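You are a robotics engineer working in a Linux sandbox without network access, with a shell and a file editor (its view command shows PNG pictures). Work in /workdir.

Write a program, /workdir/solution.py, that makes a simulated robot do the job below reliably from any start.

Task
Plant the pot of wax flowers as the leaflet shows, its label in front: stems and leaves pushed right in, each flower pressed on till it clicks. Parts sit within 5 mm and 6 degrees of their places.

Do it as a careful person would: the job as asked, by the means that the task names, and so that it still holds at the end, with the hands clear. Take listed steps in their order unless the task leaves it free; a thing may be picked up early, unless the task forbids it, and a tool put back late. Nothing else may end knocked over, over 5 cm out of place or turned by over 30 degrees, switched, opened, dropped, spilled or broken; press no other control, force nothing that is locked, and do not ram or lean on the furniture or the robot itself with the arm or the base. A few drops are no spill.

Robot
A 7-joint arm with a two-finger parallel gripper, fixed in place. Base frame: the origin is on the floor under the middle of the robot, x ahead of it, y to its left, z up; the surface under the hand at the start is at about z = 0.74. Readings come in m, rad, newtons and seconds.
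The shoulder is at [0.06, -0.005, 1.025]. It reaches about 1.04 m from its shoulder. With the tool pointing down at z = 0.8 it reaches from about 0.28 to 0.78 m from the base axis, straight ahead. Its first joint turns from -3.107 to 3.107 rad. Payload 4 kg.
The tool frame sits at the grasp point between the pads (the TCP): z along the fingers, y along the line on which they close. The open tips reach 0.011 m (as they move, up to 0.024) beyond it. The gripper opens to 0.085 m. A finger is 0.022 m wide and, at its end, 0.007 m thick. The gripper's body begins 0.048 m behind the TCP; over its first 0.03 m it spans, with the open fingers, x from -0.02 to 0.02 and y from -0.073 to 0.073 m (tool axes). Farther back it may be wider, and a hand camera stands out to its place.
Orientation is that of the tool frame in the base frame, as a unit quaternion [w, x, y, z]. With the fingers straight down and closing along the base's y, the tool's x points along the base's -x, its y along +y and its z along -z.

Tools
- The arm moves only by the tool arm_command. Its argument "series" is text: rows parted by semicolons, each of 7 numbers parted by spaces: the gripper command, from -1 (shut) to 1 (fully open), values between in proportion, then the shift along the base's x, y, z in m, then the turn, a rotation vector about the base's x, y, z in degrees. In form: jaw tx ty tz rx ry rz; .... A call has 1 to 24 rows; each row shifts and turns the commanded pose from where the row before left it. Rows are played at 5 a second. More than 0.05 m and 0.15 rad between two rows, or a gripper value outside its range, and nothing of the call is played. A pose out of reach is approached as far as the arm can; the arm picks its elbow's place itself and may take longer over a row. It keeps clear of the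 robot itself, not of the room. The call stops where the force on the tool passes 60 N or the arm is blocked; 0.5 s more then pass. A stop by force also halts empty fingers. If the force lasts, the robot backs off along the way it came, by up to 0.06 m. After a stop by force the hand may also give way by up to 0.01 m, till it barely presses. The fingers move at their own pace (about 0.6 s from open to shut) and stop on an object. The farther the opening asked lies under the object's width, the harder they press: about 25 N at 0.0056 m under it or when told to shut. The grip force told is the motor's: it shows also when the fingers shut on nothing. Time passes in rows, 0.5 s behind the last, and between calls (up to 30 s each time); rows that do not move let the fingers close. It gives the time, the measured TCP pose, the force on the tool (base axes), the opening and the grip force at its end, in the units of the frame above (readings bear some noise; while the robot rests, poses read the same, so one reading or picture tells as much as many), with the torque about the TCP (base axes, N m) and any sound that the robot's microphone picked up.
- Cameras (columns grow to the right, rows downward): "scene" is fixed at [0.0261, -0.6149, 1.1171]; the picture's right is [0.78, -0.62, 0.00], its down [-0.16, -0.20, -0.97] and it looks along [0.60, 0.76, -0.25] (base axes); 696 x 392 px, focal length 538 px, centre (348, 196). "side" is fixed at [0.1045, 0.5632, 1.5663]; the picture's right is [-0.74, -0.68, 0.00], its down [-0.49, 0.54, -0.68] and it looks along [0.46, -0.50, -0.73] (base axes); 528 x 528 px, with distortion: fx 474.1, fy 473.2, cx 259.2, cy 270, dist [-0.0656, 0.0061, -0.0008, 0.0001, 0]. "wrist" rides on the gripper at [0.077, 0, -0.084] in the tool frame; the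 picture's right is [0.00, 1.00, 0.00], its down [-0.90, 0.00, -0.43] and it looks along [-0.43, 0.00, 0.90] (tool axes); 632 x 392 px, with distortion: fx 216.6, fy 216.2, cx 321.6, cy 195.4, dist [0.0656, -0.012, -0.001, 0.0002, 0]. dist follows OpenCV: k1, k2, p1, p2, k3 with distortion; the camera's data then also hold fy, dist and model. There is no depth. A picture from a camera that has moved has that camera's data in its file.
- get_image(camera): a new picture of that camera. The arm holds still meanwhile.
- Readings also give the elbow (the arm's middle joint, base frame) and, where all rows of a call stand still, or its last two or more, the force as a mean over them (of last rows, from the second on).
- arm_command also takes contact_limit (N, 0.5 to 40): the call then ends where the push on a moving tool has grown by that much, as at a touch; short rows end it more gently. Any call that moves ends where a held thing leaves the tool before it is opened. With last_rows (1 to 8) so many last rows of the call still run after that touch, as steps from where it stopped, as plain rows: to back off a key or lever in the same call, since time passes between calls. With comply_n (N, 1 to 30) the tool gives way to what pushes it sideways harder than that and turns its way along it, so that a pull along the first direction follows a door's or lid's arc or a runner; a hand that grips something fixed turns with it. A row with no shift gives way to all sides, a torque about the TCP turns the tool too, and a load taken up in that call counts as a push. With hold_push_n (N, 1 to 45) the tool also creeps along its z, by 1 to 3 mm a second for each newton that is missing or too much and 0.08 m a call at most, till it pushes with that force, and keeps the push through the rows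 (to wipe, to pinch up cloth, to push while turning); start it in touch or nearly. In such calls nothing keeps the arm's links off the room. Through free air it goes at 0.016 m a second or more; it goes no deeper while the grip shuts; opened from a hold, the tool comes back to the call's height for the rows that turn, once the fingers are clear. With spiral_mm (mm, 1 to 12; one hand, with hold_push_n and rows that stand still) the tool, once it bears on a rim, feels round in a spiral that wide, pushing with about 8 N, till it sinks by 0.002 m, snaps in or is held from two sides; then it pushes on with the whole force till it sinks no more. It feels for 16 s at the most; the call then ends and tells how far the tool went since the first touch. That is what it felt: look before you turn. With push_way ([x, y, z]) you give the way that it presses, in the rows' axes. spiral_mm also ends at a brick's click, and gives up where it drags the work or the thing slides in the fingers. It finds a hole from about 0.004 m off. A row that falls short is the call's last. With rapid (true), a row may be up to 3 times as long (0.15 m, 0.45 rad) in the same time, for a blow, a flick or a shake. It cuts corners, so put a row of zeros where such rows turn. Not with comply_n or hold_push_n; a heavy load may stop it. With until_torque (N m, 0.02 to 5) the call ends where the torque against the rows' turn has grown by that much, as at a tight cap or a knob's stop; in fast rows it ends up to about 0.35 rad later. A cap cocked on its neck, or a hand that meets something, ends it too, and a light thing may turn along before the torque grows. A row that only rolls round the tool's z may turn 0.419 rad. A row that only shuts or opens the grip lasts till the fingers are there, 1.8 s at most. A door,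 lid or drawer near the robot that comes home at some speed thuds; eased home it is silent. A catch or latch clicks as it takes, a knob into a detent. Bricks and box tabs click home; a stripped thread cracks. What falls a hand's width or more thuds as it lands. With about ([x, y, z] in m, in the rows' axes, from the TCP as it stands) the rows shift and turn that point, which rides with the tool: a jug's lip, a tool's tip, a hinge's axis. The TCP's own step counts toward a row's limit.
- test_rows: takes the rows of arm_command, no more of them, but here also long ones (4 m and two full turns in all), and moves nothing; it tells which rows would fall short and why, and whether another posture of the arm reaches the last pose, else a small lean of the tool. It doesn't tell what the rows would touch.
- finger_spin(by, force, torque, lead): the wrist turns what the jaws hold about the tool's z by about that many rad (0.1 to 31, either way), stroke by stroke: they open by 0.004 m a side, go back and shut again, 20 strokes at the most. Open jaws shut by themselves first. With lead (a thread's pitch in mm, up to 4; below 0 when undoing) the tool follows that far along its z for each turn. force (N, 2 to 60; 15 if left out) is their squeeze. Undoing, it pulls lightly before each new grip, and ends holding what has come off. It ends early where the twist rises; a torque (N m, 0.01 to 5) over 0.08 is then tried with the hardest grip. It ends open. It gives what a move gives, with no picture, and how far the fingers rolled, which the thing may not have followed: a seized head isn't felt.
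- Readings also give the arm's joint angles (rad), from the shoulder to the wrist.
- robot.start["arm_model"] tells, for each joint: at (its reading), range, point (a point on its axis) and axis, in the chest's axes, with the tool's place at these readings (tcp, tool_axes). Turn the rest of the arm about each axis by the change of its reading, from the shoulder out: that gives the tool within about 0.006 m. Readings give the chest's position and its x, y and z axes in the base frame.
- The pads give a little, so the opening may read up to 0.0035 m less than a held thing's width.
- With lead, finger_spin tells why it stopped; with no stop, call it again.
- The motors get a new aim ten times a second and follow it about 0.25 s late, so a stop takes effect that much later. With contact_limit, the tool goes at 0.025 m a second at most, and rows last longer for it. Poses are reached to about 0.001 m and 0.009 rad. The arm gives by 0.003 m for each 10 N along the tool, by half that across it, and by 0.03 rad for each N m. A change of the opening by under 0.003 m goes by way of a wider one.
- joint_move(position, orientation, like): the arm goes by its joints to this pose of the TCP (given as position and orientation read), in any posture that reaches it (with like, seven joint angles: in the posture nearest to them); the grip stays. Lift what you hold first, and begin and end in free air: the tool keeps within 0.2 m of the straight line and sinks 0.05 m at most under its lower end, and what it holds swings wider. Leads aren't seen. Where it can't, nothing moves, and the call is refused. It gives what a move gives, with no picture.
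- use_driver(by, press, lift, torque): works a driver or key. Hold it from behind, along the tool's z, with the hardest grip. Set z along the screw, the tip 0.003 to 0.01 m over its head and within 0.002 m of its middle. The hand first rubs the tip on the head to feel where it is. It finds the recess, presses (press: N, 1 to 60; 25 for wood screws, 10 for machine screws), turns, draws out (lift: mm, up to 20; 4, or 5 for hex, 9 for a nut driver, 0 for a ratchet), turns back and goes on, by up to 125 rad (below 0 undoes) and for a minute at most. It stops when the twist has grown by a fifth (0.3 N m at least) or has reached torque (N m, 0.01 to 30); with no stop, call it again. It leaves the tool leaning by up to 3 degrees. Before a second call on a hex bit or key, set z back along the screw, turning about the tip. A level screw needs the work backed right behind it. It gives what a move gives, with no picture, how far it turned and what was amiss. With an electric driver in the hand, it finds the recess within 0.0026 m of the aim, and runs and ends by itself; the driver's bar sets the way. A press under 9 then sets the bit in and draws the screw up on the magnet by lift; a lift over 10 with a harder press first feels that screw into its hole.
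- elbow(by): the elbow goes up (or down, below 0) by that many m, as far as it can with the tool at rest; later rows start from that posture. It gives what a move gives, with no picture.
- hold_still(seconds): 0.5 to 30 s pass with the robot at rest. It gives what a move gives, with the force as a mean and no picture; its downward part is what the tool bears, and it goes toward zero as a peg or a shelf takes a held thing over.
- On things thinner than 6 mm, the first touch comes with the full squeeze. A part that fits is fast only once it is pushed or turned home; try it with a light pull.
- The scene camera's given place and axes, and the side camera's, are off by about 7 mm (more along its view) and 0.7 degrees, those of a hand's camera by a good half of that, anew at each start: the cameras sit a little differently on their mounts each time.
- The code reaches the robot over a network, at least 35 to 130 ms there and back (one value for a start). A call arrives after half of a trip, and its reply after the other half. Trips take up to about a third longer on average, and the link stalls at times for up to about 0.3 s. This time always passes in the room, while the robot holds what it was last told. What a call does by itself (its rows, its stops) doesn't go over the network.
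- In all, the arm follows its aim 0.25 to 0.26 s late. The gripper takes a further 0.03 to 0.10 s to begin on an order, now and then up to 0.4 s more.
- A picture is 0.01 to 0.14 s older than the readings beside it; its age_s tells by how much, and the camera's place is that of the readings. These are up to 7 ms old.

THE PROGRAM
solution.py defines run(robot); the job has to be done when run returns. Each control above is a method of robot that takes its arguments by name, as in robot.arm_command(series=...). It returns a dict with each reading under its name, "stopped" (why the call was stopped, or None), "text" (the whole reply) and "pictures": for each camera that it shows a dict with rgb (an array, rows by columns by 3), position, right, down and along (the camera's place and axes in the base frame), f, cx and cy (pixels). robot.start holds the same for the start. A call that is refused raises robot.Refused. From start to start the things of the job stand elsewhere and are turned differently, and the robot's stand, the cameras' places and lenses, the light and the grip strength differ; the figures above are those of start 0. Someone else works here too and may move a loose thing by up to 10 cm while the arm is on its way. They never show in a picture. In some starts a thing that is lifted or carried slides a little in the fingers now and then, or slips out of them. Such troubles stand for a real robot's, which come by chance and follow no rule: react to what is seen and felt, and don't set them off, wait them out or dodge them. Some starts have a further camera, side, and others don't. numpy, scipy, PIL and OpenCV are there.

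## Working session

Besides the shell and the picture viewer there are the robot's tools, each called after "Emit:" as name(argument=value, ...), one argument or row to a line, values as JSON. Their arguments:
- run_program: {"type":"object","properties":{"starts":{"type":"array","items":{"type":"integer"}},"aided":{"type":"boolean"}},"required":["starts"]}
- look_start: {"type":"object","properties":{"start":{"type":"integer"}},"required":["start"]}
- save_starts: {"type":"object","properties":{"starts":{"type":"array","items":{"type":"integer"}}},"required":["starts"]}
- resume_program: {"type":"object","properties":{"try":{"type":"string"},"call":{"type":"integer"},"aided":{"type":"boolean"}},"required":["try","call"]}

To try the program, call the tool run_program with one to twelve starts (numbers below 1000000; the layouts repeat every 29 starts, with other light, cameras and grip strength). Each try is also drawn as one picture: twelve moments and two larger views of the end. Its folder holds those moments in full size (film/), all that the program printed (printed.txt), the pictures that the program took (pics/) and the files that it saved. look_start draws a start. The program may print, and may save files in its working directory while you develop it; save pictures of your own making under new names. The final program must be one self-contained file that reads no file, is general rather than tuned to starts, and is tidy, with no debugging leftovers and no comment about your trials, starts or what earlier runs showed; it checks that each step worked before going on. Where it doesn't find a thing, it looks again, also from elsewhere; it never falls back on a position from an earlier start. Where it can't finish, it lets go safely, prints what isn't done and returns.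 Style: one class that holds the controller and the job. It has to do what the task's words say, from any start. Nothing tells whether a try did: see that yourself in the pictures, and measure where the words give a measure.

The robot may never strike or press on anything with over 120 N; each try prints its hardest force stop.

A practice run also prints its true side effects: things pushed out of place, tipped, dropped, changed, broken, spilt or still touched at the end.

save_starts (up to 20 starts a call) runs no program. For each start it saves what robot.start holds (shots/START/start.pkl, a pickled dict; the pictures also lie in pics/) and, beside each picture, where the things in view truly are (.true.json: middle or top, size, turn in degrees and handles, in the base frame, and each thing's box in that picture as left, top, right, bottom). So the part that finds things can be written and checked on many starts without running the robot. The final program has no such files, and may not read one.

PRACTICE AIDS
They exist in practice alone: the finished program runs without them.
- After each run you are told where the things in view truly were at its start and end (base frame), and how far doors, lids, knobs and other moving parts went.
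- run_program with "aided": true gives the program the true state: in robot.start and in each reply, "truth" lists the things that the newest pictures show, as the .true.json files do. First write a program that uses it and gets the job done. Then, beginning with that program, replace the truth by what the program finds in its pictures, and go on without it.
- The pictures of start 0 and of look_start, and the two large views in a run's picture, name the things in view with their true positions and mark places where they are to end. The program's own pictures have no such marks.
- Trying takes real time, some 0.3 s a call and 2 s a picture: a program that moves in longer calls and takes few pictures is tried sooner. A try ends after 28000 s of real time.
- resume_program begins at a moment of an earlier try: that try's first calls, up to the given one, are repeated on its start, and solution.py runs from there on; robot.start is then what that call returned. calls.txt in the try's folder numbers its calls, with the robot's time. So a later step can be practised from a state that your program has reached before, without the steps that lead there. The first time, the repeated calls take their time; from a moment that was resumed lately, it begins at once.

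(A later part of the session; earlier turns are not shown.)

```bash
cd /workdir; wc -l src/*.py dev/*.py; cat src/a_head.py src/b_arm.py
```

```text
   133 src/a_head.py
   141 src/b_arm.py
   259 src/c_plan.py
   281 src/e_job.py
   155 dev/aid1.py
   112 dev/aid2.py
   132 dev/aid3.py
     1 dev/am0.py
    58 dev/ba0.py
    86 dev/base.py
    54 dev/cl0.py
    33 dev/col0.py
    15 dev/data.py
    18 dev/e1.py
    26 dev/e10.py
    32 dev/e11.py
   191 dev/e12.py
    16 dev/e13.py
    36 dev/e2.py
    27 dev/e3.py
    12 dev/e4.py
    20 dev/e5.py
    21 dev/e6.py
    29 dev/e7.py
    16 dev/e8.py
    34 dev/e9.py
    25 dev/kin.py
     7 dev/show.py
     6 dev/t1.py
    15 dev/t2.py
    24 dev/t3.py
    11 dev/t4.py
    26 dev/t5.py
    11 dev/t6.py
     7 dev/t_ik.py
  2070 total
"""Plants the pot of wax flowers as its leaflet shows, guided by the wrist camera.

Lengths are in metres and angles in radians. A part is described by its foot
(the end that goes into a socket or onto a stem) and its axis (foot to top).
A hold is the same pair, given in the tool frame.
"""
from itertools import product
from types import SimpleNamespace

import cv2
import numpy as np
from scipy.ndimage import map_coordinates
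from scipy.optimize import least_squares
from scipy.spatial import cKDTree
from scipy.spatial.transform import Rotation

DEG = np.pi / 180
UP = np.array([0.0, 0.0, 1.0])
ACROSS = np.array([0.0, 1.0, 0.0])

# The leaflet's steps; left and right are as seen when facing the label.
STEPS = [
    ("long stem", "centre"),
    ("medium stem", "back left"), ("medium stem", "back right"),
    ("short stem", "front left"), ("short stem", "front right"),
    ("blue head", "front right"), ("pink head", "front left"),
    ("white head", "back right"), ("orange head", "back left"),
    ("red head", "centre"),
    ("leaf", "left"), ("leaf", "right"),
]

# Bearing from the pot's right, distance from its middle, outward tilt.
SOCKETS = {
    "centre": (0.0, 0.0, 0.0),
    "right": (0.0, 0.042, 25 * DEG),
    "back right": (45 * DEG, 0.028, 14 * DEG),
    "back left": (135 * DEG, 0.028, 14 * DEG),
    "left": (180 * DEG, 0.042, 25 * DEG),
    "front left": (225 * DEG, 0.028, 14 * DEG),
    "front right": (315 * DEG, 0.028, 14 * DEG),
}
POT_HEIGHT, RIM_OUTER, RIM_INNER, RING = 0.0725, 0.060, 0.0537, 0.0064
SOIL_DEPTH, SOCKET_DEPTH, PEG, HOLDER_FLOOR, HOLDER_HEIGHT = 0.0045, 0.030, 0.006, 0.006, 0.032
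ROD, COLLAR, PETALS = 0.003, 0.0065, 0.0225

# Length of each part, and how far from its foot it is gripped.
LENGTH = {"long stem": 0.156, "medium stem": 0.121, "short stem": 0.086, "leaf": 0.118,
          "red head": 0.039, "pink head": 0.030, "orange head": 0.030,
          "blue head": 0.024, "white head": 0.020}
GRIP_AT = {"long stem": 0.143, "medium stem": 0.108, "short stem": 0.073, "leaf": 0.058,
           "red head": 0.024, "pink head": 0.019, "orange head": 0.019,
           "blue head": 0.018, "white head": 0.017}

# By family: width where it is gripped, and the jaws' opening to take it and to let it go.
WIDTH = {"stem": 0.013, "head": 0.045, "leaf": 0.006}
TAKING = {"stem": 0.026, "head": 0.062, "leaf": 0.018}
LEAVING = {"stem": 0.022, "head": 0.054, "leaf": 0.014}
RESTING = {"stem": 0.005, "head": PETALS, "leaf": 0.005}    # height of its middle when it lies
LEAF_SHORT = 0.015                                          # a leaf is first set in only this far from home
BLADE_AT, BLADE_SIZE = 0.093, np.array([0.016, 0.005, 0.025])
# Where to try next when a part does not go in.
NUDGES = 0.002 * np.array([[0, 0, 0], [0, 0, 0], [1, 0, 0], [-1, 0, 0], [0, 1, 0], [0, -1, 0]])

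CAMERA_AT = np.array([0.077, 0.0, -0.084])
CAMERA_PITCH = 25.5 * DEG


def unit(vector):
    return np.asarray(vector, float) / np.linalg.norm(vector)


def level(bearing):
    """The horizontal direction with this bearing."""
    return np.array([np.cos(bearing), np.sin(bearing), 0.0])


def turn(rotation_vector):
    return cv2.Rodrigues(np.asarray(rotation_vector, float))[0]


def wrap(angle):
    return (angle + np.pi) % (2 * np.pi) - np.pi


def frame(z, y):
    """Axes (as columns) with this z, and y as near as can be to the one given."""
    z = unit(z)
    y = unit(y - z * (y @ z))
    return np.column_stack([np.cross(y, z), y, z])


def circle(centre, axis, radius, count):
    axes = frame(axis, np.array([0.31, 0.95, 0.02]))
    angles = np.arange(count) * 2 * np.pi / count
    return centre + radius * np.c_[np.cos(angles), np.sin(angles)] @ axes[:, :2].T


def family(kind):
    return kind.split()[-1]


def stem_step(name):
    """The step that plants the stem in this socket."""
    return next(step for step in STEPS if step[1] == name)


class Setback(Exception):
    """A step did not go as planned."""


class Florist:
    """The controller and the job."""

    def __init__(self, robot):
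        self.robot = robot
        self.state = robot.start
        model = robot.start["arm_model"]
        joints = np.vstack([np.array(model["point"])[[1, 3, 5]], model["tcp"]])
        self.links = np.linalg.norm(np.diff(joints, axis=0), axis=1)
        self.shoulder = np.r_[model["point"][0][:2], joints[0, 2]] + robot.start["chest position"]
        self.limits = np.array(model["range"]).T
        self.opening = robot.start["width"]
        self.mount = np.zeros(7)        # wrist camera's error: shift, turn, focal length
        self.table = 0.74
        self.pot = None                 # middle of the rim
        self.pot_yaw = 0.0              # bearing of the pot's right-hand side
        self.furniture = np.empty((0, 4))
        self.bare = np.empty((0, 3))    # points of open table
        self.loose = []
        self.planted = []
        self.held = None
        self.clicks = 0

    # ------------------------------------------------------------------ the arm

    @property
    def tcp(self):
        return np.array(self.state["position"], float)

    @property
    def axes(self):
        return Rotation.from_quat(np.roll(self.state["orientation"], -1)).as_matrix()

    @property
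    def joints(self):
        return np.array(self.state["joint angles"], float)

    def outward(self, point):
        """Bearing of a point from the arm's first joint."""
        return np.arctan2(point[1] - self.shoulder[1], point[0] - self.shoulder[0])

    def forward(self, joints):
        """Tool pose at these joint angles."""
        axes, place = np.eye(3), self.shoulder
        for roll, pitch, link in zip(joints[:6:2] * [1, -1, -1], joints[1::2], self.links):
            axes = axes @ turn(UP * roll) @ turn(ACROSS * pitch)
            place = place + axes[:, 2] * link
        return place, axes @ turn(UP * (np.pi - joints[6]))

    def inverse(self, place, axes, wrist):
        """Joint angles with the elbow up and the wrist bent to that side (+1, -1), or None."""
        upper, fore, hand = self.links
        reach = place - axes[:, 2] * hand - self.shoulder
        bend = (reach @ reach - upper ** 2 - fore ** 2) / (2 * upper * fore)
        if abs(bend) > 0.97:
            return None
        base, elbow = np.arctan2(reach[1], reach[0]), np.arccos(bend)
        shoulder = (np.arctan2(np.hypot(*reach[:2]), reach[2])
                    - np.arctan2(fore * np.sin(elbow), upper + fore * bend))
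        rest = (turn(UP * base) @ turn(ACROSS * (shoulder + elbow))).T @ axes * [-1, -1, 1]
        joints = np.array([base, shoulder, 0.0, elbow,
                           -np.arctan2(wrist * rest[1, 2], wrist * rest[0, 2]),
                           wrist * np.arccos(np.clip(rest[2, 2], -1, 1)),
                           -np.arctan2(wrist * rest[2, 1], -wrist * rest[2, 0])])
        return joints if self.play(joints) > 0.05 else None

    def play(self, joints):
        """How far the nearest joint is from its limit."""
        return min((joints - self.limits[0]).min(), (self.limits[1] - joints).min())

    def take(self, reply):
        """Keeps a reply's readings and counts the clicks heard."""
        self.state = reply
        self.clicks += any(line.startswith("heard") and ("snap" in line or "click" in line)
                           for line in reply["text"].splitlines())

    def command(self, rows, **options):
        """Plays rows of (shift, turn) at the present opening."""
        jaw = np.clip(self.opening / 0.0425 - 1, -1, 1)
        series = ";".join(" ".join(f"{v:.5f}" for v in (jaw, *row[:3], *row[3:] / DEG))
                          for row in np.asarray(rows, float))
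        self.take(self.robot.arm_command(series=series, **options))

    def grip(self, opening):
        self.opening = opening
        self.command(np.zeros((1, 6)))

    def slide(self, place, axes=None, step=0.02, **options):
        """Moves the tool in a straight line; tells whether it went all the way."""
        twist = np.zeros(3) if axes is None else Rotation.from_matrix(axes @ self.axes.T).as_rotvec()
        shift = place - self.tcp
        count = int(max(np.linalg.norm(shift) / step, np.linalg.norm(twist) / 0.1)) + 1
        for done in range(0, count, 24):
            self.command([np.r_[shift, twist] / count] * min(24, count - done), **options)
            if self.state["stopped"]:
                return False
        return True

    def settle(self, place, axes, within=0.002):
        """Slides to a pose in free air and corrects what error is left at the working end."""
        end = np.zeros(3) if self.held is None else self.held.foot
        for _ in range(3):
            self.slide(place, axes)
            error = np.linalg.norm(self.tcp - place + (self.axes - axes) @ end)
            if error < within:
                return
        if error > 0.004:
            raise Setback("the arm did not get to its place")

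    def swing(self, goal):
        """Moves by the joints, in legs short enough to stay near the checked path."""
        start = self.joints
        legs = list(np.linspace(start, goal, int(np.abs(goal - start)[:6].max() / 0.8) + 2)[1:])
        while legs:
            place, axes = self.forward(legs[0])
            try:
                self.take(self.robot.joint_move(
                    position=place.tolist(), like=legs[0].tolist(),
                    orientation=np.roll(Rotation.from_matrix(axes).as_quat(), 1).tolist()))
            except self.robot.Refused:
                if np.abs(legs[0] - self.joints).max() < 0.05:
                    raise Setback("a move was refused")
                legs.insert(0, (self.joints + legs[0]) / 2)
                continue
            if np.linalg.norm(self.tcp - place) > 0.02:
                raise Setback("the arm was stopped on its way")
            legs.pop(0)

    def lifted(self, joints, height):
        """The posture with the tool that much higher, drawn in where it would be out of reach."""
        place, axes = self.forward(joints)
        for pull in (0.0, 0.03, 0.06, 0.1, 0.15, -0.05, -0.1) if height > 0 else ():
            higher = self.inverse(place + UP * height - level(self.outward(place)) * pull,
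                                  axes, np.sign(joints[5]))
            if higher is not None and np.abs(higher - joints).max() < 1.5:
                return higher
        return joints

    def travel(self, goal):
        """Goes to a posture, rising on the way as far as it takes to keep clear of everything."""
        things, start = self.obstacles(), self.joints

        def room(first, last):
            count = int(np.abs(last - first).max() / 0.04) + 2
            return min(self.clearance(*self.forward(joints), self.opening, things, self.held)
                       for joints in np.linspace(first, last, min(count, 40)))

        heights = (0.0, 0.06, 0.12, 0.2)
        ups, downs = ([self.lifted(end, h) for h in heights] for end in (start, goal))
        leave, arrive = [room(start, up) for up in ups], [room(down, goal) for down in downs]
        best, route = -np.inf, None
        for i, j in sorted(product(range(len(heights)), repeat=2), key=sum):
            margin = min(leave[i] - 0.7 * min(leave[0], 0.03), arrive[j] - 0.7 * min(arrive[0], 0.03),
                         room(ups[i], downs[j]) - 0.04)
            if margin > best:
                best, route = margin, (ups[i], downs[j], goal)
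            if margin >= 0:
                break
        if best < -0.032:
            raise Setback("no free way was found")
        for joints in route:
            if np.abs(joints - self.joints).max() > 0.02:
                self.swing(joints)
```

```bash
cd /workdir; cat src/c_plan.py
```

```text
    # ------------------------------------------------------- shapes and clearance

    @staticmethod
    def finger_reach(opening):
        """How far the fingertips stand beyond the TCP."""
        return np.sqrt(0.0594 ** 2 - (opening / 2 - 0.005) ** 2) - 0.0354

    def hand_boxes(self, opening):
        """The hand as boxes in the tool frame: their low and their high corners."""
        tip, side = self.finger_reach(opening), opening / 2
        finger = [(0.011, side, side + 0.008, tip - 0.006, tip),
                  (0.011, side, side + 0.013, tip - 0.037, tip - 0.006),
                  (0.0135, side, side + 0.022, tip - 0.046, tip - 0.037),
                  (0.02, side - 0.002, side + 0.031, tip - 0.06, tip - 0.042),
                  (0.02, side - 0.01, max(0.047, side + 0.031), -0.05, tip - 0.058),
                  (0.02, 0.0, 0.063 + 0.24 * side, -0.095, -0.05)]
        boxes = [(-x, x, *sorted((sign * inner, sign * outer)), low, high)
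                 for x, inner, outer, low, high in finger for sign in (1, -1)]
        boxes += [(-0.055, 0.038, -0.038, 0.038, -0.14, -0.08), (0.03, 0.098, -0.022, 0.022, -0.118, -0.083),
                  (0.0, 0.08, -0.045, 0.045, -0.168, -0.138), (-0.046, 0.046, -0.046, 0.046, -0.36, -0.14)]
        return np.array(boxes)[:, ::2], np.array(boxes)[:, 1::2]

    def socket(self, name):
        """Mouth and axis of a socket."""
        bearing, distance, tilt = SOCKETS[name]
        out = level(self.pot_yaw + bearing)
        return self.pot + out * distance, out * np.sin(tilt) + UP * np.cos(tilt)

    def seat(self, kind, name):
        """Foot and axis of a part once it is home."""
        mouth, axis = self.socket(name)
        foot = mouth - axis * SOCKET_DEPTH
        if family(kind) == "head":
            foot = foot + axis * (LENGTH[stem_step(name)[0]] - PEG)
        return foot, axis

    @staticmethod
    def spheres(kind, foot, axis):
        """A part as spheres: rows of x, y, z and radius."""
        length = LENGTH[kind]
        if family(kind) == "head":
            rings = [np.c_[circle(foot + axis * height, axis, radius, 12), np.full(12, 0.006)]
                     for height, radius in ((0.006, 0.006), (0.6 * length, 0.017), (length - 0.006, 0.015))]
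            return np.vstack(rings)
        along = np.arange(0.003, length, 0.006)
        if kind == "leaf":
            radii = np.maximum(ROD, 0.016 * np.sqrt(np.clip(1 - ((along - BLADE_AT) / 0.025) ** 2, 0, 1)))
        else:
            radii = np.where(abs(along - GRIP_AT[kind]) < 0.008, COLLAR, ROD)
        return np.c_[foot + np.outer(along, axis), radii]

    def obstacles(self, *ignored):
        """Everything on the table as spheres, but for the given loose parts or steps."""
        things = [self.furniture]
        things += [self.spheres(part.kind, part.foot, part.axis) for part in self.loose
                   if not any(part is other for other in ignored)]
        things += [self.spheres(step[0], *self.seat(*step)) for step in self.planted if step not in ignored]
        if self.pot is not None:
            for depth, radius in ((0.004, 0.056), (0.018, 0.056), (0.035, 0.05), (0.055, 0.046),
                                  (0.004, 0.04), (0.004, 0.025), (0.004, 0.01)):
                things.append(np.c_[circle(self.pot - UP * depth, UP, radius, 40), np.full(40, 0.004)])
        return np.vstack(things)

    def clearance(self, place, axes, opening, things, held=None, table=True):
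        """Least distance of the hand, and of what it holds, from the things and the table."""
        low, high = self.hand_boxes(opening)
        heights = place[2] + np.minimum(low * axes[2], high * axes[2]).sum(1) - self.table
        room = heights.min() if table else heights[4:].min()
        points = (things[:, :3] - place) @ axes
        near = (np.abs(points - [0.02, 0, -0.1]) < [0.2, 0.14, 0.32]).all(1)
        points, radii = points[near], things[near, 3]
        if not len(points):
            return min(room, 0.06)
        gaps = np.maximum(np.maximum(low[:, None] - points, points - high[:, None]), 0)
        room = min(room, (np.sqrt((gaps ** 2).sum(2).min(0)) - radii).min())
        if held is not None:
            load = self.spheres(held.kind, held.foot, held.axis)[::2]
            apart = np.linalg.norm(points[:, None] - load[:, :3], axis=2) - load[:, 3] - radii[:, None]
            room = min(room, apart.min(), place[2] + (load[:, :3] @ axes[2] - load[:, 3]).min() - self.table)
        return min(room, 0.06)

    @staticmethod
    def sight(eye, target, things):
        """Least distance of the things from a line of sight."""
        way = target - eye
        share = np.clip((things[:, :3] - eye) @ way / (way @ way), 0, 1 - 0.012 / np.linalg.norm(way))
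        return (np.linalg.norm(eye + np.outer(share, way) - things[:, :3], axis=1) - things[:, 3]).min()

    # ------------------------------------------------------------------ planning

    @staticmethod
    def tool_pose(hold, foot, axis, across):
        """Tool pose that gives a held part this foot and axis, the fingers closing along across."""
        axes = frame(axis, across) @ frame(hold.axis, ACROSS).T
        return foot - axes @ hold.foot, axes

    def holding(self, part, lean, across, at):
        """The hold at that distance from the foot, as deep in the fingers as the table allows.

        The part's foot leans toward the camera by lean.
        """
        axis = -np.array([np.sin(lean), 0.0, np.cos(lean)])
        hold = SimpleNamespace(kind=part.kind, foot=UP * 0.011 - axis * at, axis=axis, at=at)
        place, axes = self.tool_pose(hold, part.foot, part.axis, across)
        tips = place[2] + axes[2, 2] * self.finger_reach(WIDTH[family(part.kind)]) - 0.011 * abs(axes[2, 0])
        hold.foot += axes[2] * min(0.0, tips - self.table)
        return hold

    def approaches(self, hold, foot, axis, sides, way, stations, things, target, shade=None):
        """Rates the straight approaches to a pose, one for each closing direction in sides.

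        Stations are pairs of distance back along way and opening; from the last
        one the camera has to see the target.
        """
        things = things[np.linalg.norm(things[:, :3] - foot, axis=1) < 0.45]
        found = []
        for across in sides:
            place, axes = self.tool_pose(hold, foot, axis, across)
            if axes[2, 2] > 0.1:
                continue
            for wrist in (1, -1):
                postures = [self.inverse(place + way * back, axes, wrist) for back, _ in stations]
                if any(joints is None for joints in postures) or np.ptp(postures, axis=0).max() > 1.2:
                    continue
                room = min(self.clearance(place + way * back, axes, opening, things, table=False)
                           for back, opening in stations)
                if room < 0.001:
                    break
                view = self.sight(place + way * stations[-1][0] + axes @ CAMERA_AT, target, things)
                cost = (4 * max(0, 1 - room / 0.02) ** 2 + 3 * np.clip(1 - view / 0.012, 0, 1)
                        + max(4 * max(0, 0.3 - self.play(q)) + 4 * max(0, 0.4 - abs(q[5]))
                              + 3 * max(0, 0.6 - q[3]) for q in postures))
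                found.append(SimpleNamespace(cost=cost, room=room, joints=postures[-1], across=across,
                                             hold=hold, back=stations[-1][0], opening=stations[0][1]))
        return found

    @staticmethod
    def sides(axis, lean):
        """The closing directions to try on a part that stands or lies with this axis."""
        if abs(axis[2]) > 0.9:
            return circle(np.zeros(3), axis, 1.0, 36)
        return [unit(np.cross(UP, axis)) * (1 if lean >= 0 else -1)]

    def reaches(self, hold, foot, axis, things, opening=None):
        """Ways to come down on a loose part in this pose, or to set it down so."""
        stations = [(back, opening or TAKING[family(hold.kind)]) for back in (0.003, 0.025, 0.05, 0.075)]
        return self.approaches(hold, foot, axis, self.sides(axis, -hold.axis[0]), UP, stations, things,
                               foot + axis * hold.at)

    @staticmethod
    def skewed(part, at, skew):
        """A lying part as it is once fingers that close askew on it have turned it."""
        axis = turn(UP * skew) @ part.axis
        return SimpleNamespace(kind=part.kind, foot=part.foot + (part.axis - axis) * at, axis=axis)

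    def picks(self, part, things, lean, at, skew=0.0):
        """Ways to take a loose part at that distance from its foot."""
        part = self.skewed(part, at, skew)
        hold = self.holding(part, lean, self.sides(part.axis, lean)[0], at)
        opening = TAKING[family(part.kind)] + 0.022 * abs(skew) + 0.028 * (part.kind == "leaf" and at > 0.07)
        ways = self.reaches(hold, part.foot, part.axis, things, opening)
        for way in ways:
            way.skew = skew
        return ways

    def fittings(self, hold, name):
        """Ways to bring a held part to its seat."""
        foot, axis = self.seat(hold.kind, name)
        if family(hold.kind) == "head":
            backs, things, target = (0.0, 0.015, 0.03, 0.055), self.obstacles(stem_step(name)), foot
        else:
            backs = (LEAF_SHORT if hold.kind == "leaf" else 0.0, 0.03, 0.045, 0.075)
            things, target = self.obstacles(), self.socket(name)[0] + axis * 0.003
        return self.approaches(hold, foot, axis, circle(np.zeros(3), axis, 1.0, 36), axis,
                               [(back, LEAVING[family(hold.kind)]) for back in backs], things, target)

    def effort(self, goal, start=None):
        """Cost of going to a posture from another, or from the present one."""
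        start = self.joints if start is None else start
        return 0.25 * np.abs(goal - start).max() + 0.5 * (goal[5] * start[5] < 0)

    def easiest(self, ways):
        if not ways:
            raise Setback("there is no room for the hand")
        return min(ways, key=lambda way: way.cost + self.effort(way.joints))

    def pairs(self, picks, sequels):
        """Each pick with the cost of it and of its best sequel."""
        return [(pick.cost + self.effort(pick.joints)
                 + min(way.cost + self.effort(way.joints, pick.joints) for way in sequels), pick)
                for pick in picks if sequels]

    def plan(self, part, name):
        """The best way to pick a part such that it can be fitted in the same hold, or None."""
        if not part.steady:
            return None
        leans, rated = (0, 10, 20, 30, 40) if part.axis[2] > 0.9 else (40, 45, 50), []
        for lean in leans:
            picks = self.picks(part, self.obstacles(part), lean * DEG, GRIP_AT[part.kind])
            if picks:
                rated += [(cost + 0.03 * (lean - leans[0]), pick)
                          for cost, pick in self.pairs(picks, self.fittings(picks[0].hold, name))]
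        return min(rated, key=lambda pair: pair[0])[1] if rated else None

    def resting_places(self, part, name, near):
        """Poses on open table that bring a part closer to being fitted, the handiest first."""
        things = self.obstacles(part)
        spots = self.bare[cKDTree(things[:, :2]).query(self.bare[:, :2])[0] > 0.04 + LENGTH[part.kind] / 3]
        spots = spots[np.linalg.norm(spots[:, :2] - self.pot[:2], axis=1) > 0.17]
        awkward = np.abs(np.linalg.norm(spots[:, :2] - self.shoulder[:2], axis=1) - 0.55)
        spots = spots[np.argsort(np.linalg.norm(spots - near, axis=1) + 2 * awkward)]
        for spot, swing in product(spots[:150:6], (0, 45, -45, 90, -90)):
            axis, height = -level(self.outward(spot) + swing * DEG), RESTING[family(part.kind)]
            if family(part.kind) == "head" and part.axis[2] > -0.5:
                axis, height = UP, LENGTH[part.kind] / 2
            rest = SimpleNamespace(kind=part.kind, foot=spot + UP * height - axis * LENGTH[part.kind] / 2,
                                   axis=axis, steady=family(part.kind) != "head" or axis[2] > 0.9)
            if not rest.steady or self.plan(rest, name):
                yield rest

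    def plan_detour(self, part, name):
        """A pick for a part that cannot be fitted from where it lies, and where to set it down."""
        things, usual, picks = self.obstacles(part), GRIP_AT[part.kind], []
        rod = family(part.kind) != "head"
        places = [usual * share for share in (1, 0.7, 0.45, 0.2)] + [BLADE_AT] * (part.kind == "leaf")
        for at, skew in product(places, np.arange(-2, 3) * 20 * DEG) if rod else [(usual, 0.0)]:
            turned = self.skewed(part, at, skew)
            load = self.spheres(part.kind, turned.foot, turned.axis)
            if skew and (cKDTree(things[:, :3]).query(load[:, :3])[0] - load[:, 3]).min() < 0.008:
                continue
            for lean in range(-150, 151, 15):
                for way in self.picks(part, things, lean * DEG, at, skew):
                    way.cost += rod * 0.005 * abs(abs(lean) - 90) + 15 * abs(at - usual) + 1.5 * abs(skew)
                    picks.append(way)
        picks = sorted(picks, key=lambda way: way.cost)[:40]
        for rest in self.resting_places(part, name, part.foot) if picks else ():
            rated = [pair for pick in picks
                     for pair in self.pairs([pick], self.reaches(pick.hold, rest.foot, rest.axis, things))]
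            if rated:
                return min(rated, key=lambda pair: pair[0])[1], rest
        raise Setback(f"the {part.kind} is out of the hand's reach")

    def camera_pose(self, target, distance, heading, pitch):
        """Tool pose in which the camera looks at a target, along a heading and down by pitch."""
        along = level(heading) * np.cos(pitch) - UP * np.sin(pitch)
        axes = frame(along, level(heading + np.pi / 2)) @ turn(ACROSS * CAMERA_PITCH)
        return target - along * distance - axes @ CAMERA_AT, axes

    def viewpoint(self, target, distance, heading, pitch):
        """Goes where the camera has about this view; tells whether such a place was free."""
        things = self.obstacles()
        for farther, steeper in ((0, 0), (0.03, 0), (0, 12), (0.06, 0), (0.04, 12), (0.1, 10), (0, -12), (0.05, -20)):
            place, axes = self.camera_pose(target, distance + farther, heading, pitch + steeper * DEG)
            postures = [q for q in (self.inverse(place, axes, 1), self.inverse(place, axes, -1)) if q is not None]
            if postures and self.clearance(place, axes, self.opening, things, self.held) > 0.03:
                self.travel(min(postures, key=self.effort))
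                return True
        return False
```

```bash
cd /workdir; cat src/e_job.py
```

```text
    # ------------------------------------------------------------------ handling

    def rise(self, height, way=UP):
        """Backs out along a straight line, also when a first try is cut short."""
        goal = self.tcp + way * height
        if not self.slide(goal, step=0.015):
            self.slide(goal, step=0.015)

    def check_grip(self):
        if self.state["width"] < 0.4 * WIDTH[family(self.held.kind)]:
            kind, self.held = self.held.kind, None
            raise Setback(f"the {kind} is not in the hand")

    def pick(self, part, way):
        """Takes a loose part, looking at it again all the way down."""
        self.grip(way.opening)
        self.travel(way.joints)
        for back in (0.035, 0.008):
            self.track(part)
            taken = self.skewed(part, way.hold.at, way.skew)
            place, axes = self.tool_pose(way.hold, taken.foot, taken.axis, way.across)
            self.settle(place + UP * back, axes)
        lying = part.axis[2] < 0.9
        self.slide(place - UP * 0.003 * lying, axes, step=0.003, contact_limit=2.5)
        if self.tcp[2] - place[2] > 0.005:
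            part.steady = False
            raise Setback(f"the fingers met something above the {part.kind}")
        self.track(part)
        taken = self.skewed(part, way.hold.at, way.skew)
        hold = SimpleNamespace(kind=part.kind, at=way.hold.at, axis=unit(taken.axis @ self.axes * [1, 0, 1]),
                               foot=(taken.foot - self.tcp) @ self.axes * [1, 0, 1])
        self.grip(0.0)
        self.loose = [other for other in self.loose if other is not part]
        self.held = hold
        self.check_grip()
        self.remember_hold()
        self.rise(0.075)
        self.check_grip()

    def set_down(self, rest):
        """Lays the held part on the table."""
        hold = self.held
        way = self.easiest(self.reaches(hold, rest.foot, rest.axis, self.obstacles()))
        self.travel(way.joints)
        self.check_grip()
        place, axes = self.tool_pose(hold, rest.foot, rest.axis, way.across)
        self.slide(place + UP * 0.02, axes, step=0.01, contact_limit=3)
        self.slide(place - UP * 0.012, axes, step=0.003, contact_limit=2)
        self.check_grip()
        self.held = None
        self.grip(max(TAKING[family(hold.kind)], self.state["width"] + 0.012))
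        self.rise(0.075)
        self.loose.append(rest)

    def hover(self, name):
        """Brings the held part over its seat, first high enough to find the pot again."""
        way = self.easiest(self.fittings(self.held, name))
        self.travel(self.lifted(way.joints, 0.06))
        self.check_grip()
        self.track_pot()
        self.track_hold()
        way = self.easiest(self.fittings(self.held, name))
        self.travel(way.joints)
        self.check_grip()
        return way

    def press(self, place, axes, way, force, beyond=0.004):
        """Pushes along -way toward a pose till it meets that force; tells how far short it is."""
        self.slide(place - way * beyond, axes, step=0.004, contact_limit=force)
        self.check_grip()
        return (self.tcp - place) @ way

    def insert(self, name):
        """Sets the held stem or leaf into its socket and lets go."""
        kind = self.held.kind
        way = self.hover(name)
        short = LEAF_SHORT if kind == "leaf" else 0.0
        for miss in NUDGES:
            for gap in (0.015, 0.005):
                self.track_pot()
                self.track_hold()
                foot, axis = self.seat(kind, name)
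                place, axes = self.tool_pose(self.held, foot, axis, way.across)
                place += frame(axis, way.across) @ miss
                self.settle(place + axis * (SOCKET_DEPTH + gap), axes)
            for force in (3, 5):
                left = self.press(place + axis * short, axes, axis, force, beyond=0.0 if short else 0.004)
                if left < 0.004:
                    break
            if left < 0.004 and self.is_inside(name):
                break
            self.slide(place + axis * (SOCKET_DEPTH + 0.02), axes, step=0.01)
        else:
            raise Setback(f"the {kind} did not find its socket")
        if not short:
            self.press(place, axes, axis, 8, beyond=0.008)
        self.held = None
        self.grip(LEAVING[family(kind)])
        self.planted.append((kind, name))
        if short:
            self.rise(0.04, -self.axes[:, 2])
        self.rise(way.back - short, axis)
        return unit(np.cross(axis, way.across))

    def crown(self, name):
        """Presses the held head onto its stem till it clicks, and lets go."""
        kind = self.held.kind
        way = self.hover(name)
        for miss in NUDGES:
            self.track_pot()
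            self.track_hold()
            foot, axis = self.seat(kind, name)
            place, axes = self.tool_pose(self.held, self.stem_top(name) - axis * PEG, axis, way.across)
            place += frame(axis, way.across) @ miss
            self.settle(place + axis * (PEG + 0.005), axes)
            clicks = self.clicks
            for force in (4, 8, 14):
                if self.press(place, axes, axis, force, beyond=0.008) > 0.003 or self.clicks > clicks:
                    break
            if self.clicks > clicks:
                break
            self.slide(place + axis * way.back, axes, step=0.01)
        else:
            raise Setback(f"the {kind} did not click")
        place, axes = self.tool_pose(self.held, foot, axis, way.across)
        self.slide(place + axis * ((self.tcp - place) @ axis), axes)
        self.held = None
        self.grip(LEAVING["head"])
        self.planted.append((kind, name))
        self.rise(way.back, axis)

    def square(self, name, normal):
        """Pinches a leaf's blade, turns it in its socket to face the front, and pushes it home."""
        for _ in range(4):
            foot, axis = self.seat("leaf", name)
            front = level(self.pot_yaw - np.pi / 2)
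            normal = normal * np.sign(normal @ front)
            error = np.arctan2(np.cross(normal, front) @ axis, normal @ front)
            things, ways = self.obstacles(("leaf", name)), []
            for lean, share, side in product((0, 10, 20, -10), (0, 0.25, 0.5), (1, -1)):
                along = -np.array([np.sin(lean * DEG), 0.0, np.cos(lean * DEG)])
                hold = SimpleNamespace(kind="leaf", foot=UP * 0.018 - along * 0.104, axis=along)
                opening = 0.02 + 0.022 * abs(np.sin(share * error))
                first, last = (self.approaches(hold, foot, axis, [side * across], axis,
                                               [(back, width) for back in (0.0, 0.02, 0.04, 0.075)],
                                               things, foot + axis * 0.1)
                               for across, width in ((turn(axis * share * error) @ normal, opening), (front, 0.018)))
                for way, end in product(first, last):
                    if np.abs(way.joints - end.joints).max() < 2:
                        way.cost += end.cost + 0.02 * abs(lean) + 3 * abs(share * error)
                        way.opening, way.end = opening, end.across
                        ways.append(way)
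            way = self.easiest(ways)
            self.grip(way.opening)
            self.travel(way.joints)
            place, axes = self.tool_pose(way.hold, foot, axis, way.across)
            self.settle(place + axis * 0.04, axes)
            self.slide(place, axes, step=0.005, contact_limit=4)
            self.grip(0.0)
            self.debug("pinched", name, error)
            place, axes = self.tool_pose(way.hold, foot, axis, way.end)
            self.slide(place + axis * ((self.tcp - place) @ axis), axes)
            self.slide(place - axis * 0.018, axes, step=0.003, contact_limit=4)
            self.debug("pushed", name, (self.tcp - place) @ axis)
            self.grip(0.018)
            self.rise(0.06, axis)
            normal = self.blade_normal(name)
            if abs(normal @ front) > np.cos(3 * DEG):
                return
        raise Setback(f"the {name} leaf does not face the front")

    def move_pot(self, amount, shift):
        """Turns and shifts the empty pot on the table with the fingertips pressed on its soil."""
        self.grip(0.078)
        over = UP * (self.finger_reach(self.opening) - SOIL_DEPTH)
        things, ways = self.obstacles(), []
        things = things[np.linalg.norm(things[:, :2] - self.pot[:2], axis=1) > RIM_OUTER]
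        for side, wrist in product((1, -1), repeat=2):
            axes = frame(-UP, level(self.pot_yaw + side * np.pi / 2))
            joints = self.inverse(self.pot + over + UP * 0.05, axes, wrist)
            room = min(self.clearance(self.pot + over + shift * share, turn(UP * amount * share) @ axes,
                                      self.opening, things) for share in np.linspace(0, 1, 8))
            if joints is not None and abs(joints[6] + amount) < 2.9 and room > 0:
                ways.append(SimpleNamespace(cost=4 * max(0, 1 - room / 0.02), joints=joints, axes=axes))
        way = self.easiest(ways)
        self.travel(way.joints)
        self.track_pot()
        self.settle(self.pot + over + UP * 0.008, way.axes)
        self.slide(self.pot + over - UP * 0.004, way.axes, step=0.003, contact_limit=3)
        count = int(max(abs(amount) / 0.17, np.linalg.norm(shift) / 0.005)) + 1
        self.command([np.zeros(6)] * 4 + [np.r_[shift, UP * amount] / count] * count, hold_push_n=22)
        self.grip(0.085)
        self.rise(0.07)
        self.pot, self.pot_yaw = self.pot + shift, self.pot_yaw + amount
        self.measure_pot()

    # ------------------------------------------------------------------- the job

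    def make_room(self):
        """Moves leaves away from the pot while that is still empty and can itself give way."""
        for leaf in [part for part in self.loose if part.kind == "leaf"]:
            away = (self.pot - leaf.foot - leaf.axis * GRIP_AT["leaf"]) * [1, 1, 0]
            for within in (0.13, 0.1):
                if np.linalg.norm(away) > within:
                    break
                try:
                    if within < 0.13:
                        self.move_pot(0.0, unit(away) * 0.04)
                    self.move_aside(leaf, "left")
                    break
                except Setback as trouble:
                    print(f"leaf: {trouble}")

    def face_label(self, home):
        """Turns the pot where it stood till its label faces the robot."""
        for _ in range(6):
            error = wrap(np.arctan2(self.pot[1], self.pot[0]) - np.pi / 2 - self.pot_yaw)
            shift = home - self.pot
            if abs(error) < 6 * DEG and np.linalg.norm(shift) < 0.02:
                return
            self.move_pot(np.clip(1.06 * error, -110 * DEG, 110 * DEG), shift * (np.linalg.norm(shift) > 0.02))
        raise Setback("the pot could not be turned")

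    def move_aside(self, part, name):
        way, rest = self.plan_detour(part, name)
        self.pick(part, way)
        self.set_down(rest)

    def choose(self, kind, name):
        """The loose part of this kind that is handiest for this socket."""
        if not any(part.kind == kind for part in self.loose):
            self.search(kind)
        return min((part for part in self.loose if part.kind == kind),
                   key=lambda part: np.linalg.norm(part.foot - self.socket(name)[0]) + (not part.steady))

    def carry_out(self, kind, name):
        """One try at a step: fits the part, or lays it where it can be taken better."""
        part = self.choose(kind, name)
        way = self.plan(part, name)
        if way is None:
            return self.move_aside(part, name)
        self.pick(part, way)
        if family(kind) == "head":
            self.crown(name)
        else:
            normal = self.insert(name)
            if kind == "leaf":
                self.square(name, normal)
        self.verify(kind, name)

    def let_go(self, name):
        """Gets clear of the work and lays down whatever is still in the hand."""
        if self.tcp[2] < self.table + 0.25:
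            self.rise(0.06)
        if self.held is not None:
            self.check_grip()
            part = SimpleNamespace(kind=self.held.kind, axis=UP)
            for rest in self.resting_places(part, name, self.tcp):
                if self.reaches(self.held, rest.foot, rest.axis, self.obstacles()):
                    return self.set_down(rest)

    def work(self):
        self.survey()
        home = self.pot
        self.make_room()
        self.face_label(home)
        for step in STEPS:
            for _ in range(8):
                try:
                    self.let_go(step[1]) if self.held is not None else None
                    self.carry_out(*step)
                except Setback as trouble:
                    print(f"{step[0]}, {step[1]}: {trouble}")
                    self.debug("setback", trouble)
                    self.rise(0.05)
                if step in self.planted:
                    break
            else:
                raise Setback(f"the {step[0]} could not be fitted")
        self.travel(self.lifted(self.joints, 0.1))
```

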